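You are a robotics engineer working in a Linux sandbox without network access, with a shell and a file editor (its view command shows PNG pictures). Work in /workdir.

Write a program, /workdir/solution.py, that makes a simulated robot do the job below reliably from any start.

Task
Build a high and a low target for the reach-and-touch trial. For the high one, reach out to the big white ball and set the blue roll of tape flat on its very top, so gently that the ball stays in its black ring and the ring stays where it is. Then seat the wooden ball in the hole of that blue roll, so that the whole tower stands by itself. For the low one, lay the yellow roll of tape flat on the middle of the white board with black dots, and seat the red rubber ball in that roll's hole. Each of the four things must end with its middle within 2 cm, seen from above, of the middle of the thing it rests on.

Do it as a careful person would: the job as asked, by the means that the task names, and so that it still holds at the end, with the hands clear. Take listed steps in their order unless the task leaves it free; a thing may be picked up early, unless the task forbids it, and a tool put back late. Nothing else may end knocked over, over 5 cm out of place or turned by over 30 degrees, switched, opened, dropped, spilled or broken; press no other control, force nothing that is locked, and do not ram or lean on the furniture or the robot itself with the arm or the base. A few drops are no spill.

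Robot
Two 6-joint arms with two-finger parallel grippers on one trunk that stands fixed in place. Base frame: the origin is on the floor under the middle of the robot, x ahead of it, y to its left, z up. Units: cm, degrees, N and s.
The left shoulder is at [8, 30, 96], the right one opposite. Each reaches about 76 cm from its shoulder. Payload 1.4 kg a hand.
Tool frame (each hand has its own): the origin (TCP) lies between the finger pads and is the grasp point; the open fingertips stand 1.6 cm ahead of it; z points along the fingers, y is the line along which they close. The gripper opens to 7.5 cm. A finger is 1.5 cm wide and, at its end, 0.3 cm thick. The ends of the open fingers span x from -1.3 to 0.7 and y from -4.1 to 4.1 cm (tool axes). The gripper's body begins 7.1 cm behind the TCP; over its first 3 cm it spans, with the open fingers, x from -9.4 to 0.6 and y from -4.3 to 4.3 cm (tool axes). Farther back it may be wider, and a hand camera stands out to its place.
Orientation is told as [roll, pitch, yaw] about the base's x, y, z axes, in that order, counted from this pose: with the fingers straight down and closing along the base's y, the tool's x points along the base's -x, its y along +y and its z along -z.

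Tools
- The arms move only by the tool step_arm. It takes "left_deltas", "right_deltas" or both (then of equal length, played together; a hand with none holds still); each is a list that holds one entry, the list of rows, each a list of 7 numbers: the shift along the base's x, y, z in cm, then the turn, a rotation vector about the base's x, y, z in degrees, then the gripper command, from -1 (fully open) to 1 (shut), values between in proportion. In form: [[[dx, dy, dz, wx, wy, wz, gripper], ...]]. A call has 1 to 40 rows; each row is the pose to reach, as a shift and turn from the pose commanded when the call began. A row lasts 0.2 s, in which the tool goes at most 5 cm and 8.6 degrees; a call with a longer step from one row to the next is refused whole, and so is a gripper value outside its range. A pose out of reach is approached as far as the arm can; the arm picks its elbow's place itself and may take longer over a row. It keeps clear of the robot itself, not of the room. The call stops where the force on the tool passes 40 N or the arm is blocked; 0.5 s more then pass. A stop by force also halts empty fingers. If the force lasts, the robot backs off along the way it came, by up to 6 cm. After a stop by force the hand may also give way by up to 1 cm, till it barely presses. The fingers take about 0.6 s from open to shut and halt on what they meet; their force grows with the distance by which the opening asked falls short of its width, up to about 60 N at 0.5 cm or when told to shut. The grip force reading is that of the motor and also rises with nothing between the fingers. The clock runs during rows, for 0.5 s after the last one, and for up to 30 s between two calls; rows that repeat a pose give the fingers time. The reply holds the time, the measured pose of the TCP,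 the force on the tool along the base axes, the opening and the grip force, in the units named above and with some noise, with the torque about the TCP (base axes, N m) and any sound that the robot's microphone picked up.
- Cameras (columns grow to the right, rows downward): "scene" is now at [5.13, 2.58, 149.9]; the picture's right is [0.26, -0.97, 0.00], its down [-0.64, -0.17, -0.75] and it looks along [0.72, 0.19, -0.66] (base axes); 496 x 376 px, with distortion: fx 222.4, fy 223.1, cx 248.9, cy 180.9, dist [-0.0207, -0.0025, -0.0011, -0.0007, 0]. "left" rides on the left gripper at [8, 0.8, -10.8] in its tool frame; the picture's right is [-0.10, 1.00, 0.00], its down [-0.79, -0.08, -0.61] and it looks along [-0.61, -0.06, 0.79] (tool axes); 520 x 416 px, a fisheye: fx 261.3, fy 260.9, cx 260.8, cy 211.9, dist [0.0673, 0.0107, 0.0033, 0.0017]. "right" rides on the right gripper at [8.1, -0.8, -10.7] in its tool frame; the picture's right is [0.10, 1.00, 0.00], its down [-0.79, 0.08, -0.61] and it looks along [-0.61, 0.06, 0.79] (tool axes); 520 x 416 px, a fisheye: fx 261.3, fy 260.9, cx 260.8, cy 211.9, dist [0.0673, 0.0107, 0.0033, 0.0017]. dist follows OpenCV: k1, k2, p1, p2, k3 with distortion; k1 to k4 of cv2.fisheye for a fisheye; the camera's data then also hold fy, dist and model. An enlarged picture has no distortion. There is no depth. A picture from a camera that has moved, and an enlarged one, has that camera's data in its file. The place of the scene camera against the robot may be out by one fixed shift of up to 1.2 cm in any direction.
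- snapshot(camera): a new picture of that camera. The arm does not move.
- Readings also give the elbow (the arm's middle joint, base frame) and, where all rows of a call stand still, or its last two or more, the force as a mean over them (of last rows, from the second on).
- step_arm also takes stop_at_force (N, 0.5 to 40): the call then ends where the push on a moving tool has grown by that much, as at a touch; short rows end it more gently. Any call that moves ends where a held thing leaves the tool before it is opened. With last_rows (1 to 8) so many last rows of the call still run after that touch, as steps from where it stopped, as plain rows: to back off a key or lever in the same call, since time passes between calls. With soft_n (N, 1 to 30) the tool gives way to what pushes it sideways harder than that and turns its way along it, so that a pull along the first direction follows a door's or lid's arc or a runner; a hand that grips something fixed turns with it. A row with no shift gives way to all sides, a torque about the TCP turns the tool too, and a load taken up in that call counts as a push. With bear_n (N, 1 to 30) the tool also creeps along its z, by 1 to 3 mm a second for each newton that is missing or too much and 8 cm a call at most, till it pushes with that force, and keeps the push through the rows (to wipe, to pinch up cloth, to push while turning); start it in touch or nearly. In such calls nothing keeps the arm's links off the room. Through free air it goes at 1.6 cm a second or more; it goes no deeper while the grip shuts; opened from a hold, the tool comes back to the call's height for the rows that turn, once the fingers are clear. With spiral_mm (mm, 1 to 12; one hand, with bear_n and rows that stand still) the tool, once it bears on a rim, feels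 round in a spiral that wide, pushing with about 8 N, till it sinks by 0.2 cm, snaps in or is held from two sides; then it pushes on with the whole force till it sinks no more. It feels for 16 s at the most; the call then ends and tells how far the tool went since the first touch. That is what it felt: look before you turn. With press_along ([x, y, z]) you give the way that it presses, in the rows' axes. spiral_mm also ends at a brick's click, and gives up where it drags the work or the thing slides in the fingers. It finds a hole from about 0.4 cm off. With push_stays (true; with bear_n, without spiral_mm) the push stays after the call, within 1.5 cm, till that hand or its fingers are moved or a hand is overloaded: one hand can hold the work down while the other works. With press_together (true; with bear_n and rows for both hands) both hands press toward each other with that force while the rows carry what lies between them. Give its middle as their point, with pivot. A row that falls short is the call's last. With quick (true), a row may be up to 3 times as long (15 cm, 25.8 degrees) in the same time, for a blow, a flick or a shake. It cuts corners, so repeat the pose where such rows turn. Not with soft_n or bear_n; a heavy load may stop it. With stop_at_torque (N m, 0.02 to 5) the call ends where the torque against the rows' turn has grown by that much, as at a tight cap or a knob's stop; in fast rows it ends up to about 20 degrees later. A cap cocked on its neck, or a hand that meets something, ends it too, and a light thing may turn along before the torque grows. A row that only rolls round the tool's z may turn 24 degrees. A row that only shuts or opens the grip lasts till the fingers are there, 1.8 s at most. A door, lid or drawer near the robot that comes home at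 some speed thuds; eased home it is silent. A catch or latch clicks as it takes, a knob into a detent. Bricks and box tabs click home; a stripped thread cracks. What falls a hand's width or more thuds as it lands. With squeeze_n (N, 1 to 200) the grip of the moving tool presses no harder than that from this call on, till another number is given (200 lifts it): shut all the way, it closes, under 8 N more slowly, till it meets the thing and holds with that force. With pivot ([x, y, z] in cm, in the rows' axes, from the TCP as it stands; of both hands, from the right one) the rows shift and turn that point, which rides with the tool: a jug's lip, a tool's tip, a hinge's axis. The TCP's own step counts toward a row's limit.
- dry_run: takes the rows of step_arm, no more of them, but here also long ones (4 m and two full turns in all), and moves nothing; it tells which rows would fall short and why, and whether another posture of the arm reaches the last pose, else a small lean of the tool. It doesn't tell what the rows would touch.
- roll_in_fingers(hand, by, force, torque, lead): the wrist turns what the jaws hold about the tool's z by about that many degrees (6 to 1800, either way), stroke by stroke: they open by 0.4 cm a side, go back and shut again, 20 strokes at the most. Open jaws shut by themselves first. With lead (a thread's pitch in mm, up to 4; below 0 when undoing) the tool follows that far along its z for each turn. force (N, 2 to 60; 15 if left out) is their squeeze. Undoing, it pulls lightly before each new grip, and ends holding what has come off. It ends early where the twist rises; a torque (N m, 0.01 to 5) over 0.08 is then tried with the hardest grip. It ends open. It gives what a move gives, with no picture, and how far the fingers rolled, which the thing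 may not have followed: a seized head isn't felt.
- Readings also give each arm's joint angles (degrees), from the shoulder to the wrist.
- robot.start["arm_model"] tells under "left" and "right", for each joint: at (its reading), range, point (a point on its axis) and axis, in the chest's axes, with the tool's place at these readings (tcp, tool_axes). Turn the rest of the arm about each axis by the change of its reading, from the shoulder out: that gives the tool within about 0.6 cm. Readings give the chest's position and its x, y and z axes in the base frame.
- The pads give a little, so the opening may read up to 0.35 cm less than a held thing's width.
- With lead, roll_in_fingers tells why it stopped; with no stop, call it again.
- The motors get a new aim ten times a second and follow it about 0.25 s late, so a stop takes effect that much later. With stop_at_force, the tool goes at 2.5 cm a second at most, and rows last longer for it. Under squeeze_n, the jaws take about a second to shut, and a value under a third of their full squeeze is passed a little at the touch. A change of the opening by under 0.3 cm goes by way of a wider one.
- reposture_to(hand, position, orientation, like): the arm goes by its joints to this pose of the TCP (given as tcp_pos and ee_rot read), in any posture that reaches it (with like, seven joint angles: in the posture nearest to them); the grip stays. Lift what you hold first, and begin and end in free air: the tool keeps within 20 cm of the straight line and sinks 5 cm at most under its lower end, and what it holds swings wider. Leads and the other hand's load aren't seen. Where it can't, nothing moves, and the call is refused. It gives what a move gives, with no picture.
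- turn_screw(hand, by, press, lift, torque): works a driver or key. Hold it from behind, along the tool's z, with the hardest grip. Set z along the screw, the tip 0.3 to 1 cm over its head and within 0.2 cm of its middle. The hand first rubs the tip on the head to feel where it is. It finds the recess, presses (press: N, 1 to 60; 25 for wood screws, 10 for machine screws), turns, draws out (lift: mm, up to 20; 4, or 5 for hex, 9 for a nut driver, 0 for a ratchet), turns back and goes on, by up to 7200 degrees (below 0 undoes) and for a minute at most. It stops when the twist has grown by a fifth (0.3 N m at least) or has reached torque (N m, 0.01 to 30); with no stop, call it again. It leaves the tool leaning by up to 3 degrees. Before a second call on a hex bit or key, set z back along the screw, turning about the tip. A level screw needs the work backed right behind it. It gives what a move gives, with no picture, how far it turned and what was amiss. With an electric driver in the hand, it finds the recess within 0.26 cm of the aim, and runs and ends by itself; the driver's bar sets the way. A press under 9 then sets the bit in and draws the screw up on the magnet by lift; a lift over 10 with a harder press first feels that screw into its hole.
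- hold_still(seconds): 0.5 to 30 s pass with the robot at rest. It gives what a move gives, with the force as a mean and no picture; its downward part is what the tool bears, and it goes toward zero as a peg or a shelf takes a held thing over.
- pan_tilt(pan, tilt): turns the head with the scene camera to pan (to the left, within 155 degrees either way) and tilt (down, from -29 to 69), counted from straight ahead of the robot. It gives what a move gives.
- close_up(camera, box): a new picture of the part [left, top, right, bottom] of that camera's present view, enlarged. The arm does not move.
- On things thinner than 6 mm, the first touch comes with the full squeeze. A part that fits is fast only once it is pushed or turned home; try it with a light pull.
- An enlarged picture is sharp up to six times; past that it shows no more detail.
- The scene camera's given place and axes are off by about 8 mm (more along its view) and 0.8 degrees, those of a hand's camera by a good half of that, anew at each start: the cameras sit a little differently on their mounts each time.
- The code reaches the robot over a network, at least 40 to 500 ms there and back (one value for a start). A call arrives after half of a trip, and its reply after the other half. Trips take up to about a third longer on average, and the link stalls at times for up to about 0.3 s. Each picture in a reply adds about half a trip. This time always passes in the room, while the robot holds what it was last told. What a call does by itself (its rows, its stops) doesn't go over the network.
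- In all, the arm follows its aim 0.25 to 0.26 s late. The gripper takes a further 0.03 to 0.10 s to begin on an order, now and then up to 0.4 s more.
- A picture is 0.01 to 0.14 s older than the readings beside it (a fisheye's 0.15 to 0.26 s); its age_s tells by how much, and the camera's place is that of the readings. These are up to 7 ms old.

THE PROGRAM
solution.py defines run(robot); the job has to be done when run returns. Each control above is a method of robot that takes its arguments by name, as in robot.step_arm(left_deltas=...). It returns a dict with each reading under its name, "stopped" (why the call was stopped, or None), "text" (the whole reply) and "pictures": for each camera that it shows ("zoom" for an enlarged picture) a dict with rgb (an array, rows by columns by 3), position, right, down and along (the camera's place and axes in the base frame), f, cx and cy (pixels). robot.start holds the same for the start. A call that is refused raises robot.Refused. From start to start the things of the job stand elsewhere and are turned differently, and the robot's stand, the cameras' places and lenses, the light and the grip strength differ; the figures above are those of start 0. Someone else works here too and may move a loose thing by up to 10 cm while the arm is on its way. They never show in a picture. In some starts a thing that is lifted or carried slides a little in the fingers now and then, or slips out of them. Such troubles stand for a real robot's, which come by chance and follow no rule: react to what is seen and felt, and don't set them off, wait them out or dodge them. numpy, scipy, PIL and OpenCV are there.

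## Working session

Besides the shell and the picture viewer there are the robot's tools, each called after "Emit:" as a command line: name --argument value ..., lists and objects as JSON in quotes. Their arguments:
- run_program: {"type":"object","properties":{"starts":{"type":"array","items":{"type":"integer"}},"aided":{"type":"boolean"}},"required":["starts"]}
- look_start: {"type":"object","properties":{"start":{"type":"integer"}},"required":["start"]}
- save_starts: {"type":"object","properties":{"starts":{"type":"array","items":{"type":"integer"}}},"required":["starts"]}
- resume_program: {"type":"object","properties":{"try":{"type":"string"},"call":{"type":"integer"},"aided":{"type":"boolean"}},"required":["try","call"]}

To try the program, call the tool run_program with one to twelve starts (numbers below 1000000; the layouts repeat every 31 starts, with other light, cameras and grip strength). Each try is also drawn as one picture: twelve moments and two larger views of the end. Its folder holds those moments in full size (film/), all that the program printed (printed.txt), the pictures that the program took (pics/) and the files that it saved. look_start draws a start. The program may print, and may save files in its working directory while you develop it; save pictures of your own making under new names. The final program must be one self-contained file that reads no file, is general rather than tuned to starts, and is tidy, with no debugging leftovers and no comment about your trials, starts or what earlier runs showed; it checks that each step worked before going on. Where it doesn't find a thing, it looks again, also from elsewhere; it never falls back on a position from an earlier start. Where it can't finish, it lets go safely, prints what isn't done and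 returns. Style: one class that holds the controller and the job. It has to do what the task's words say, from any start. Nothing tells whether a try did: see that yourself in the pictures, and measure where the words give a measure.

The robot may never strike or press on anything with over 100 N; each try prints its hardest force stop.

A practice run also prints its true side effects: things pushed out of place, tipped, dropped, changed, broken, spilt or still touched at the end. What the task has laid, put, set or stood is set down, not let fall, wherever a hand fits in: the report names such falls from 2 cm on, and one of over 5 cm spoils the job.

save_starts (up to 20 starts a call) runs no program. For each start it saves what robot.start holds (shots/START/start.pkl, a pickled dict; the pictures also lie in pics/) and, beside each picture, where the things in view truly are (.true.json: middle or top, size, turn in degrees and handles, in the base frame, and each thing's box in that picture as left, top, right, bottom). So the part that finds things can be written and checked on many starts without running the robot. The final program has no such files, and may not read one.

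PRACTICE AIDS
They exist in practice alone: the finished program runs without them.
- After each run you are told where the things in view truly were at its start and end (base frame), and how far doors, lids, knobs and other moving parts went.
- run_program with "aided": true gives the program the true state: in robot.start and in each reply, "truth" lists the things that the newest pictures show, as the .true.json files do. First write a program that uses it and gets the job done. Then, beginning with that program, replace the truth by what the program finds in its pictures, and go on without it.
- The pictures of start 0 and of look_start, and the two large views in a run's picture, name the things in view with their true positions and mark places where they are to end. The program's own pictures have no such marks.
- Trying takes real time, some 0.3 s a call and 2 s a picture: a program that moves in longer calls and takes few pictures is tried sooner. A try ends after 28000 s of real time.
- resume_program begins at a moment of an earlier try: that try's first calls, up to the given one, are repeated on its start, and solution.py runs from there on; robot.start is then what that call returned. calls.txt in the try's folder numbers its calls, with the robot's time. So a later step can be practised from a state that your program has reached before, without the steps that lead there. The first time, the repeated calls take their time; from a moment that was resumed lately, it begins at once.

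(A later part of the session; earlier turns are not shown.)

```bash
cd /workdir && wc -l dev/prog.py && sed -n 1,480p dev/prog.py
```

```text
1009 dev/prog.py
"""Builds the high and the low target of the reach-and-touch trial."""
from itertools import combinations
from types import SimpleNamespace

import cv2
import numpy as np
from scipy.ndimage import map_coordinates
from scipy.spatial.transform import Rotation

UP = np.array([0.0, 0.0, 1.0])

# Sizes of the things, cm.
RADIUS = {"white ball": 5.0, "wooden ball": 2.5, "red ball": 3.0, "blue roll": 3.1, "yellow roll": 3.1}
ROLL_HALF, ROLL_CORE, ROLL_HOLE = 0.95, 2.03, 1.72
DOTS = np.array([[(i - 3.5) * 1.65, (j - 2) * 1.65, 0.0] for i in range(8) for j in range(5)])

# Hue range, least saturation, and the mix of red, green and blue that peaks on the thing.
COLOUR = {
    "red ball": ((345, 375), 0.38, (1.0, -0.5, -0.5)),
    "wooden ball": ((18, 42), 0.27, (1.0, 0.0, -1.0)),
    "yellow roll": ((42, 66), 0.40, (0.5, 0.5, -1.0)),
    "blue roll": ((205, 238), 0.30, (-0.8, -0.2, 1.0)),
    "white ball": (None, None, (0.34, 0.33, 0.33)),
}

# Outline of one open finger as the hand camera sees it, tool frame, with samples a segment.
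FINGER = np.array([[-3.6, 3.75, -2.65], [-1.8, 3.75, 0.12], [-0.54, 3.75, 1.5], [0.48, 3.75, 1.51],
                   [0.66, 3.93, 1.34], [0.73, 4.39, -1.43], [0.7, 5.92, -5.06]])
FINGER_SAMPLES = (8, 6, 3, 2, 8, 10)
FINGER_ROOT = np.array([[-9.4, 3.75, -7.1], [0.65, 3.75, -7.1], [0.65, 6.7, -7.1]])


def unit(v):
    return v / (np.linalg.norm(v, axis=-1, keepdims=True) + 1e-12)


def flat(v):
    """Length of a vector seen from above."""
    return float(np.hypot(v[0], v[1]))


def turn(rotvec):
    return Rotation.from_rotvec(rotvec, degrees=True).as_matrix()


def turn_of(matrix):
    return Rotation.from_matrix(matrix).as_rotvec(degrees=True)


def angle(a, b):
    return float(np.degrees(np.arccos(np.clip(unit(a) @ unit(b), -1, 1))))


def across(axis):
    """Two unit vectors square to the axis and to each other."""
    a = unit(np.cross(axis, np.eye(3)[np.argmin(np.abs(axis))]))
    return np.array([a, np.cross(unit(axis), a)])


def prepare(picture):
    """The picture with its axes as a matrix and its colour cast taken out."""
    rgb = picture["rgb"].astype(np.float32) + 1
    grey = rgb.mean(2)
    plain = (grey > 30) & (grey < 235) & (np.ptp(rgb, axis=2) < 0.3 * grey)
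    if plain.sum() > 500:
        rgb /= np.median(rgb[plain] / grey[plain, None], axis=0)
    rgb = cv2.GaussianBlur(rgb, (0, 0), 0.9)
    axes = np.array([picture["right"], picture["down"], picture["along"]], float).T
    return dict(picture, img=rgb, hsv=cv2.cvtColor(rgb / 255, cv2.COLOR_RGB2HSV), axes=axes,
                position=np.array(picture["position"], float), hidden=np.zeros(grey.shape, np.float32))


def project(pic, points):
    v = (points - pic["position"]) @ pic["axes"]
    k = pic.get("dist")
    if pic.get("model") == "fisheye":
        r = np.hypot(v[..., 0], v[..., 1]) + 1e-9
        a = np.arctan2(r, v[..., 2])
        s = a * np.polyval([*k[::-1], 1], a * a) / r
        x, y = v[..., 0] * s, v[..., 1] * s
    else:
        z = np.maximum(v[..., 2], 1e-3)
        x, y = v[..., 0] / z, v[..., 1] / z
        if k is not None:
            r = x * x + y * y
            s = 1 + r * (k[0] + r * (k[1] + r * k[4]))
            x, y = (x * s + 2 * k[2] * x * y + k[3] * (r + 2 * x * x),
                    y * s + 2 * k[3] * x * y + k[2] * (r + 2 * y * y))
    return np.stack([pic["cx"] + pic["f"] * x, pic["cy"] + pic.get("fy", pic["f"]) * y], -1)


def rays(pic, pixels):
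    xy = (np.reshape(pixels, (-1, 2)) - [pic["cx"], pic["cy"]]) / [pic["f"], pic.get("fy", pic["f"])]
    k = pic.get("dist")
    if pic.get("model") == "fisheye":
        r = a = np.linalg.norm(xy, axis=1) + 1e-9
        for _ in range(12):
            a = r / np.polyval([*k[::-1], 1], a * a)
        v = np.c_[xy * (np.sin(a) / r)[:, None], np.cos(a)]
    else:
        if k is not None:
            xy = cv2.undistortPoints(xy[:, None], np.eye(3), np.asarray(k, float))[:, 0]
        v = np.c_[xy, np.ones(len(xy))]
    return unit(v @ pic["axes"].T)


def on_level(pic, pixels, z):
    """Where the pixels' rays meet the level z."""
    d = rays(pic, pixels)
    return pic["position"] + d * ((z - pic["position"][2]) / np.minimum(d[:, 2:], -0.02))


def sample(image, pixels, outside=0.0):
    return map_coordinates(image, [pixels[..., 1], pixels[..., 0]], order=1, cval=outside)


def in_sight(pic, pixels, margin=3):
    h, w = pic["hidden"].shape
    inside = ((pixels >= margin) & (pixels <= [w - 1 - margin, h - 1 - margin])).all(-1)
    return inside & (sample(pic["hidden"], pixels, 1.0) < 0.5)


def fit_outline(pic, image, outline, x, spread, reaches, step=2.0, shaded=0.0):
    """Moves an outline onto the edges where the image falls off outward.

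    outline(x0) gives a function from the parameters to points in space, and the way outward at
    each. spread is how far each parameter may be from 0. Returns the parameters and the shares
    of the outline that are in sight and that lie on an edge.
    """
    x = np.array(x, float)
    seen = hit = np.zeros(1)
    for reach in reaches:
        points, tangent, outward = outline(x)
        base = points(x)
        at = project(pic, base)
        along = unit(project(pic, base + 0.01 * tangent) - at)
        normal = along[:, ::-1] * [1, -1]
        normal *= np.sign(((project(pic, base + 0.01 * outward) - at) * normal).sum(1))[:, None]
        t = np.arange(-reach - 1, reach + 1.01, 0.5)
        line = at[:, None] + t[:, None] * normal[:, None]
        values = sample(image, line)
        fall = (values[:, :-2] - values[:, 2:]) * in_sight(pic, line[:, 1:-1])
        i, k = np.arange(len(at)), (fall * (1 - 0.4 * (t[1:-1] / reach) ** 2))[:, 1:-1].argmax(1) + 1
        a, b, c = fall[i, k - 1], fall[i, k], fall[i, k + 1]
        offset = t[k + 1] + 0.5 * np.clip((a - c) / np.minimum(2 * (a - 2 * b + c), -1e-6), -1, 1)
        edge, seen = at + (offset[:, None] + shaded) * normal, in_sight(pic, at)
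        trust = seen * (b > step) * np.clip(b / (3 * step), 0, 1)
        if np.count_nonzero(trust) < 8:
            return x, 0.0, 0.0
        scale = max(0.5, reach / 4)
        for _ in range(3):
            miss = [((project(pic, points(x + d)) - edge) * normal).sum(1)
                    for d in np.vstack([np.zeros(len(x)), 0.01 * np.eye(len(x))])]
            slope = (np.array(miss[1:]) - miss[0]) / 0.01
            weight = trust / (1 + (miss[0] / (2 * scale)) ** 2) ** 2 / scale ** 2
            stiff = 1 / np.square(spread)
            x -= np.linalg.solve((slope * weight) @ slope.T + np.diag(stiff), (slope * weight) @ miss[0] + stiff * x)
        hit = (trust > 0) & (np.abs(miss[0]) < 1.0)
    return x, float(seen.mean()), float(hit.mean())


def masks(pic, name):
    hue, saturation, value = np.moveaxis(pic["hsv"], 2, 0)
    hues, least, _ = COLOUR[name]
    if hues is None:
        return [(saturation < 0.22) & (value > level) for level in (0.3, 0.42, 0.54, 0.68, 0.84)]
    return [((hue - hues[0]) % 360 < hues[1] - hues[0]) & (saturation > least) & (saturation * value > 0.07)]


def blobs(mask, least_area):
    mask = cv2.morphologyEx(mask.astype(np.uint8), cv2.MORPH_CLOSE, np.ones((3, 3), np.uint8))
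    found = cv2.findContours(mask, cv2.RETR_EXTERNAL, cv2.CHAIN_APPROX_NONE)[0]
    found = sorted((c for c in found if cv2.contourArea(c) > least_area), key=cv2.contourArea, reverse=True)
    return [c[:, 0].astype(float) for c in found[:12]]


def cone_through(pic, contour):
    """Way to the middle, and half angle, of the circle that most of the contour lies on."""
    d = rays(pic, contour)[in_sight(pic, contour, 2)]
    if len(d) < 12:
        return None
    rng = np.random.default_rng(0)
    first, gap = rng.integers(len(d), size=300), rng.integers(max(3, len(d) // 30), max(5, len(d) // 3), size=300)
    a, b, c = (d[(first + i * gap) % len(d)] for i in range(3))
    way = unit(np.cross(b - a, c - a))
    way *= np.sign((way * a).sum(1))[:, None]
    half = np.arccos(np.clip((way * a).sum(1), -1, 1))
    near = np.abs(np.arccos(np.clip(way @ d.T, -1, 1)) - half[:, None]) * pic["f"] < 1.0
    best = np.argmax(near.sum(1) * (half < 0.7) / np.sqrt(half + 10 / pic["f"]))
    return (way[best], half[best]) if 3 < half[best] * pic["f"] and half[best] < 0.7 else None


def ring(axis, count):
    a = np.arange(count) * 2 * np.pi / count
    return np.c_[np.cos(a), np.sin(a)] @ across(axis)


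def fit_ball(pic, name, guess):
    radius, eye = RADIUS[name], pic["position"]

    def outline(x0):
        outward = ring(guess + x0 - eye, 90)

        def points(x):
            way = guess + x - eye
            sine = min(radius / np.linalg.norm(way), 0.95)
            out = unit(outward - np.outer(outward @ unit(way), unit(way)))
            return guess + x + radius * (np.sqrt(1 - sine ** 2) * out - sine * unit(way))
        return points, np.cross(unit(guess + x0 - eye), outward), outward

    size = pic["f"] * radius / np.linalg.norm(guess - eye)
    x, seen, hit = fit_outline(pic, pic["img"] @ np.float32(COLOUR[name][2]), outline, np.zeros(3),
                               np.full(3, 20.0), (max(2, size // 10), 2.5, 2), shaded=0.2)
    return dict(centre=guess + x, axis=UP, seen=seen, hit=hit, body=guess + x + 0.6 * radius * ring(guess - eye, 16))


def fit_roll(pic, name, guess, axis, lean=10.0):
    radius, eye, plane = RADIUS[name], pic["position"], across(axis)
    spokes = ring(axis, 64)

    def outline(x0):
        swing = turn(x0[3:] @ plane)
        view = (eye - guess - x0[:3]) @ swing
        wall = spokes @ view > radius
        parts = []
        for side in (1, -1):
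            face = side * view @ axis > ROLL_HALF
            e = spokes[wall != face]
            parts.append((radius * e + side * ROLL_HALF * axis, np.cross(axis, e), e + side * axis))
            if side * view @ axis - ROLL_HALF > 0.25 * np.linalg.norm(view):
                e = spokes[::2]
                parts.append((ROLL_CORE * e + side * ROLL_HALF * axis, np.cross(axis, e), -e))
        level = view - axis * (view @ axis)
        if np.linalg.norm(level) > max(radius * 1.1, 0.3 * np.linalg.norm(view)):
            for side in (1, -1):
                e = turn(side * axis * np.degrees(np.arccos(radius / np.linalg.norm(level)))) @ unit(level)
                parts.append((radius * e + np.outer(np.linspace(-0.7, 0.7, 6), axis),
                              np.tile(axis, (6, 1)), np.tile(e, (6, 1))))
        local, tangent, outward = (np.vstack(p) for p in zip(*parts))
        return (lambda x: guess + x[:3] + local @ turn(x[3:] @ plane).T), tangent @ swing.T, outward @ swing.T

    size = pic["f"] * radius / np.linalg.norm(guess - eye)
    x, seen, hit = fit_outline(pic, pic["img"] @ np.float32(COLOUR[name][2]), outline, np.zeros(5),
                               np.array([5, 5, 5, lean, lean]), (max(2, size // 4), max(2, size // 7), 4, 2.5, 2))
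    centre, swing = guess + x[:3], turn(x[3:] @ plane)
    return dict(centre=centre, axis=swing @ axis, seen=seen, hit=hit, body=centre + 2.8 * spokes[::4] @ swing.T)


def sound(pic, name, fit):
    """Whether a fit lies on edges for most of its outline and has the thing's colour within."""
    if fit["hit"] < max(0.2, 0.55 * fit["seen"]):
        return False
    body = project(pic, fit["body"])
    body = body[in_sight(pic, body)]
    return len(body) < 3 or sample(masks(pic, name)[0].astype(np.float32), body).mean() > 0.5


def find(pic, name, likely, axes=(UP,), guess=None):
    """The best fit of the named ball or roll whose middle passes likely(), or None."""
    fits = []
    if guess is not None:
        fits.append(fit_ball(pic, name, guess) if "ball" in name else fit_roll(pic, name, guess, axes[0]))
    for mask in masks(pic, name):
        for contour in blobs(mask, 0.8 * (pic["f"] * RADIUS[name] / 130) ** 2):
            if "ball" in name:
                cone = cone_through(pic, contour)
                if cone:
                    centre = pic["position"] + cone[0] * RADIUS[name] / np.sin(cone[1])
                    if likely(centre, 2.5):
                        fits.append(fit_ball(pic, name, centre))
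            else:
                d = rays(pic, cv2.convexHull(contour.astype(np.float32)))
                i, j = np.unravel_index(np.argmin(d @ d.T), (len(d), len(d)))
                way = rays(pic, cv2.minAreaRect(contour.astype(np.float32))[0])[0]
                centre = pic["position"] + way * 2.05 * RADIUS[name] / np.linalg.norm(d[i] - d[j])
                if likely(centre, 2.5):
                    fits += [fit_roll(pic, name, centre, axis) for axis in axes]
    fits = [f for f in fits if sound(pic, name, f) and likely(f["centre"], 1.0)]
    return max(fits, key=lambda f: f["hit"], default=None)


def dark_dots(pic):
    """Middles of the dark spots that lie within one white patch, the patch with most of them."""
    grey = pic["img"].mean(2)
    light = cv2.dilate(grey, np.ones((25, 25), np.uint8))
    mask = ((grey > 0.72 * light) & (grey > 110) & (pic["hsv"][..., 1] < 0.25)).astype(np.uint8)
    contours, tree = cv2.findContours(mask, cv2.RETR_CCOMP, cv2.CHAIN_APPROX_NONE)
    groups = {}
    for contour, link in zip(contours, tree[0] if contours else []):
        m = cv2.moments(contour)
        if link[3] >= 0 and m["m00"] > 12:
            oval = 4 * np.pi * np.sqrt(max(m["mu20"] * m["mu02"] - m["mu11"] ** 2, 0)) / m["m00"]
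            if m["m00"] > 0.96 * oval:
                groups.setdefault(link[3], []).append([m["m10"] / m["m00"], m["m01"] / m["m00"], m["m00"]])
    dots = np.array(max(groups.values(), key=len, default=[[0, 0, 1]]))
    size = dots[:, 2] / np.median(dots[:, 2])
    return dots[(size > 0.45) & (size < 3), :2]


def find_dots(pic):
    """Middle and axes of the board's field of dots, or None."""
    dots = dark_dots(pic)
    if len(dots) < 14:
        return None
    spots = on_level(pic, dots, pic["position"][2] - 1)
    steps = spots[:, None] - spots[None]
    length = np.linalg.norm(steps, axis=2) + 1e3 * np.eye(len(dots))
    pitch = np.median(np.sort(length, 1)[:, :3])
    near = steps[length < 1.2 * pitch]
    heading = np.degrees(np.angle(np.sum((near[:, 0] + 1j * near[:, 1]) ** 4))) / 4
    spots = pic["position"] + (spots - pic["position"]) * 1.65 / pitch
    trials = []
    for axes in (turn(UP * heading), turn(UP * (heading + 90))):
        shifts = np.stack(np.meshgrid(np.arange(-4, 4, 0.25), np.arange(-3, 3, 0.25), [0]), -1).reshape(-1, 3)
        local = ((spots - spots.mean(0)) @ axes)[None] - shifts[:, None]
        cost = np.minimum(np.linalg.norm(local[:, :, None] - DOTS, axis=3).min(2), 1.0).sum(1)
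        trials.append((cost.min(), spots.mean(0) + axes @ shifts[cost.argmin()], axes))
    _, centre, axes = min(trials, key=lambda trial: trial[0])
    d = rays(pic, dots) @ pic["axes"]
    good = np.zeros(len(dots), bool)
    for slack in (0.6, 0.3, 0.12):
        model = (centre + DOTS @ axes.T - pic["position"]) @ pic["axes"]
        miss = np.linalg.norm(np.cross(d[:, None], model[None]), axis=2)
        good = miss.min(1) < slack
        if good.sum() < 12:
            return None
        pairs = DOTS[miss.argmin(1)[good]]
        spin, shift = cv2.solvePnPRefineLM(pairs, 300 * d[good, :2] / d[good, 2:], np.diag([300.0, 300, 1]), None,
                                           cv2.Rodrigues(pic["axes"].T @ axes)[0],
                                           ((centre - pic["position"]) @ pic["axes"])[:, None].copy())
        centre, axes = pic["position"] + pic["axes"] @ shift[:, 0], pic["axes"] @ cv2.Rodrigues(spin)[0]
    if good.mean() < 0.8 or (np.ptp(pairs, axis=0) < np.ptp(DOTS, axis=0) - 0.1).any():
        return None
    strip = centre + np.outer(np.linspace(-6.5, 6.5, 27), axes[:, 0])
    light = [np.median(sample(pic["hsv"][..., 2], project(pic, strip + side * axes[:, 1]))) for side in (5.5, -5.5)]
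    return dict(centre=centre, axis=axes[:, 2], margin=axes[:, 1] * (1 if light[0] > light[1] else -1))


def dotted_places(pic):
    """Pixels around which the picture is richest in small dark spots on white, the best first."""
    grey = pic["img"].min(2)
    size = 2 * int(pic["f"] / 100) + 1
    spots = np.minimum(*(cv2.morphologyEx(grey, cv2.MORPH_BLACKHAT, np.ones(shape, np.uint8))
                         for shape in ((1, size), (size, 1))))
    score = cv2.GaussianBlur(np.maximum(spots - 25, 0), (0, 0), 2 * size)
    for _ in range(3):
        peak = cv2.minMaxLoc(score)[3]
        cv2.circle(score, peak, 5 * size, 0, -1)
        yield peak


def extent(name, fit, eye):
    """Points that span a thing, seen from the eye and from above."""
    centre, axis = fit["centre"], fit["axis"]
    if name == "board":
        corners = np.array([[7.5, 6], [7.5, -5], [-7.5, -5], [-7.5, 6]])
        return centre + corners @ [np.cross(fit["margin"], axis), fit["margin"]]
    if "ball" in name:
        return centre + RADIUS[name] * np.vstack([ring(centre - eye, 24), ring(UP, 24)])
    rim = centre + RADIUS[name] * ring(axis, 24)
    return np.vstack([rim + ROLL_HALF * axis, rim - ROLL_HALF * axis])


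def framed(pic, points):
    """Whether all the points lie within the picture."""
    pixels = project(pic, points)
    return bool(((pixels > 0) & (pixels < pic["hidden"].shape[::-1])).all())


def hide(pic, points):
    """Marks the part of the picture that the points span as covered."""
    hull = cv2.convexHull(np.round(project(pic, points)).astype(np.int32))
    cv2.fillConvexPoly(pic["hidden"], hull, 1.0)
    cv2.polylines(pic["hidden"], [hull], True, 1.0, 5)


def finger_edges(opening=7.5):
    """Points, tangents and outward ways of both fingers' outlines in the tool frame."""
    points = np.vstack([a + np.outer((np.arange(n) + 0.5) / n, b - a)
                        for a, b, n in zip(FINGER, FINGER[1:], FINGER_SAMPLES)]) - [0, (7.5 - opening) / 2, 0]
    tangent = np.repeat(unit(np.diff(FINGER, axis=0)), FINGER_SAMPLES, axis=0)
    outward = np.cross(tangent, [-0.5, 0.25, 0.8])
    return [np.vstack([v, v * [1, -1, 1]]) for v in (points, tangent, outward)]


def fit_mount(pic):
    """Place and axes of a hand camera in the tool frame, from the outline of the open fingers."""
    points, tangent, outward = finger_edges()
    eye, axes, dark = pic["position"], pic["axes"], -pic["img"].mean(2)
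    normal = unit(project(pic, points + 0.01 * outward) - project(pic, points))
    side = np.arange(-1.2, 1.21, 0.1)
    shifts = np.stack(np.meshgrid(side, side, np.arange(-2.1, 2.11, 0.3)), -1).reshape(-1, 3)
    u, v = np.moveaxis(np.round(project(pic, points - (shifts @ axes.T)[:, None])).astype(int), 2, 0)
    down, right = np.gradient(-dark)
    score = np.clip(right[v, u] * normal[:, 0] + down[v, u] * normal[:, 1], -1, 4).mean(1)

    def moved(x):
        return eye + (points - eye - axes @ x[:3]) @ axes @ turn(x[3:]) @ axes.T

    x, _, hit = fit_outline(pic, dark, lambda x0: (moved, tangent, outward), [*shifts[score.argmax()], 0, 0, 0],
                            np.array([0.4, 0.4, 0.8, 0.3, 0.3, 0.3]), (3, 2, 2), step=1.5)
    return eye + axes @ x[:3], axes @ turn(x[3:]), hit


# The plan of the table: cells of CELL cm, the first of them at CORNER.
CELL, CORNER, CELLS = 0.25, np.array([15.0, -60.0]), (360, 460)
APPARATUS_HEIGHT, SHADOW = 6.5, 1.25


def cell_of(points):
    """Column and row of the plan under the points."""
    return np.clip((points[..., :2] - CORNER) / CELL, 0, np.subtract(CELLS, 1))[..., ::-1]


def disc(radius):
    return cv2.getStructuringElement(cv2.MORPH_ELLIPSE, (2 * int(radius / CELL) + 1,) * 2)


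def near_edges(ground, grey, inner):
    """Outward normals and offsets of the long straight edges that lie between the robot and all inner points."""
    fall = -np.dstack(np.gradient(cv2.GaussianBlur(np.log(grey + 10), (0, 0), 1.2))) / CELL
    steep = np.linalg.norm(fall, axis=2)
    ahead = CELL * unit(fall)
    crest = (steep >= sample(steep, cell_of(ground + ahead))) & (steep >= sample(steep, cell_of(ground - ahead)))
    crest &= (steep > 0.04) & (cv2.erode(grey, disc(2)) > 0) & (ground[..., 0] < inner[:, 0].max())
    points, ways = ground[crest], unit(fall[crest])
    while True:
        runs = []
        for heading in np.radians(np.arange(110, 250.1, 0.5)):
            normal = np.array([np.cos(heading), np.sin(heading)])
            along = np.sort(points[np.abs(ways @ normal) > 0.96] @ normal)
            offsets = (inner @ normal).max() + np.arange(0.5, 40, 0.1)
            count = np.searchsorted(along, offsets + CELL) - np.searchsorted(along, offsets - CELL)
            runs.append((CELL * count.max(), normal, offsets[count.argmax()]))
        length, normal, offset = max(runs, key=lambda run: run[0])
        if length < 22:
            return
        yield normal, offset
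        within = points @ normal < offset - 1
        points, ways = points[within], ways[within]


def table_plan(pic, level, things):
    """Maps of the distance inward from the table's near edges, and from the apparatus that stands on it."""
    ground = np.dstack([np.moveaxis(np.indices(CELLS), 0, 2) * CELL + CORNER, np.full(CELLS, level)])
    grey = sample(pic["img"].mean(2), project(pic, ground))
    inward = np.full(CELLS, 50.0)
    for normal, offset in near_edges(ground[..., :2], grey, np.array([fit["centre"][:2] for fit in things.values()])):
        inward = np.minimum(inward, offset - ground[..., :2] @ normal)
    covered = np.zeros(CELLS, np.uint8)
    for name, fit in things.items():
        points = extent(name, fit, pic["position"])
        spots = np.vstack([points, on_level(pic, project(pic, points), level)])
        cv2.fillConvexPoly(covered, cv2.convexHull(cell_of(spots).astype(np.int32)), 1)
    shade = cv2.GaussianBlur(np.log(cv2.morphologyEx(grey, cv2.MORPH_OPEN, disc(0.75)) + 10), (0, 0), 1.2)
    even = (np.hypot(*np.gradient(shade)) < 0.08 * CELL) & (grey > 0) & (inward > 0)
    even = cv2.morphologyEx(even.astype(np.uint8), cv2.MORPH_OPEN, disc(0.75))
    count, labels = cv2.connectedComponents(even & (1 - covered), connectivity=4)
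    around = (cv2.dilate(covered, disc(3)) > covered) & (labels > 0)
    free = covered | (inward < 0)
    for label in np.flatnonzero(np.bincount(labels[around], minlength=count) * CELL ** 2 > 12):
        if abs(np.median(shade[around & (labels == label)]) - np.median(shade[around])) < 0.15:
            free[labels == label] = 1
    fixed = cv2.morphologyEx(1 - cv2.dilate(free, disc(0.5)), cv2.MORPH_OPEN, np.ones_like(disc(4)))
    return inward, CELL * cv2.distanceTransform(1 - cv2.erode(fixed, disc(SHADOW)), cv2.DIST_L2, 5)


# The arm: its links in cm, the wrist's middle in the tool frame, and for each joint (swing, shoulder,
# elbow's bend, wrist's pitch, yaw and roll) the range used and the lag that friction causes, in degrees.
CRANK, UPPER, FORE, NECK, KINK = 2.0, 26.4, 25.22, 7.4, 13.76
WRIST = np.array([-4.3, 0.0, -16.67])
DOWN = np.diag([-1.0, 1.0, -1.0])
LOW, HIGH = np.array([-100, -80, 18, -86, -80, -114]), np.array([100, 112, 155, 86, 80, 114])
DRAG = np.array([0.15, 0.6, 0.45, 0.35, 0.2, 0.2])

# Spheres (middle in the tool frame, radius) that fill the open fingers, and the rest of the hand.
FINGER_SPHERES = np.array([[x, side * y, z, r] for side in (1, -1) for x, y, z, r in (
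    (0, 3.8, 1.1, 0.4), (0.3, 3.9, -0.3, 0.45), (-1.4, 3.9, -0.2, 0.45), (0.2, 4.1, -1.8, 0.55),
    (-2.8, 4.2, -2.4, 0.6), (0, 4.6, -3.5, 0.8), (-4.5, 4.6, -4, 0.9), (-0.2, 5.2, -5.2, 1), (-0.6, 5.5, -7.5, 1.3))])
BODY_SPHERES = np.array([[x, side * y, z, r] for side in (1, -1) for x, y, z, r in (
```

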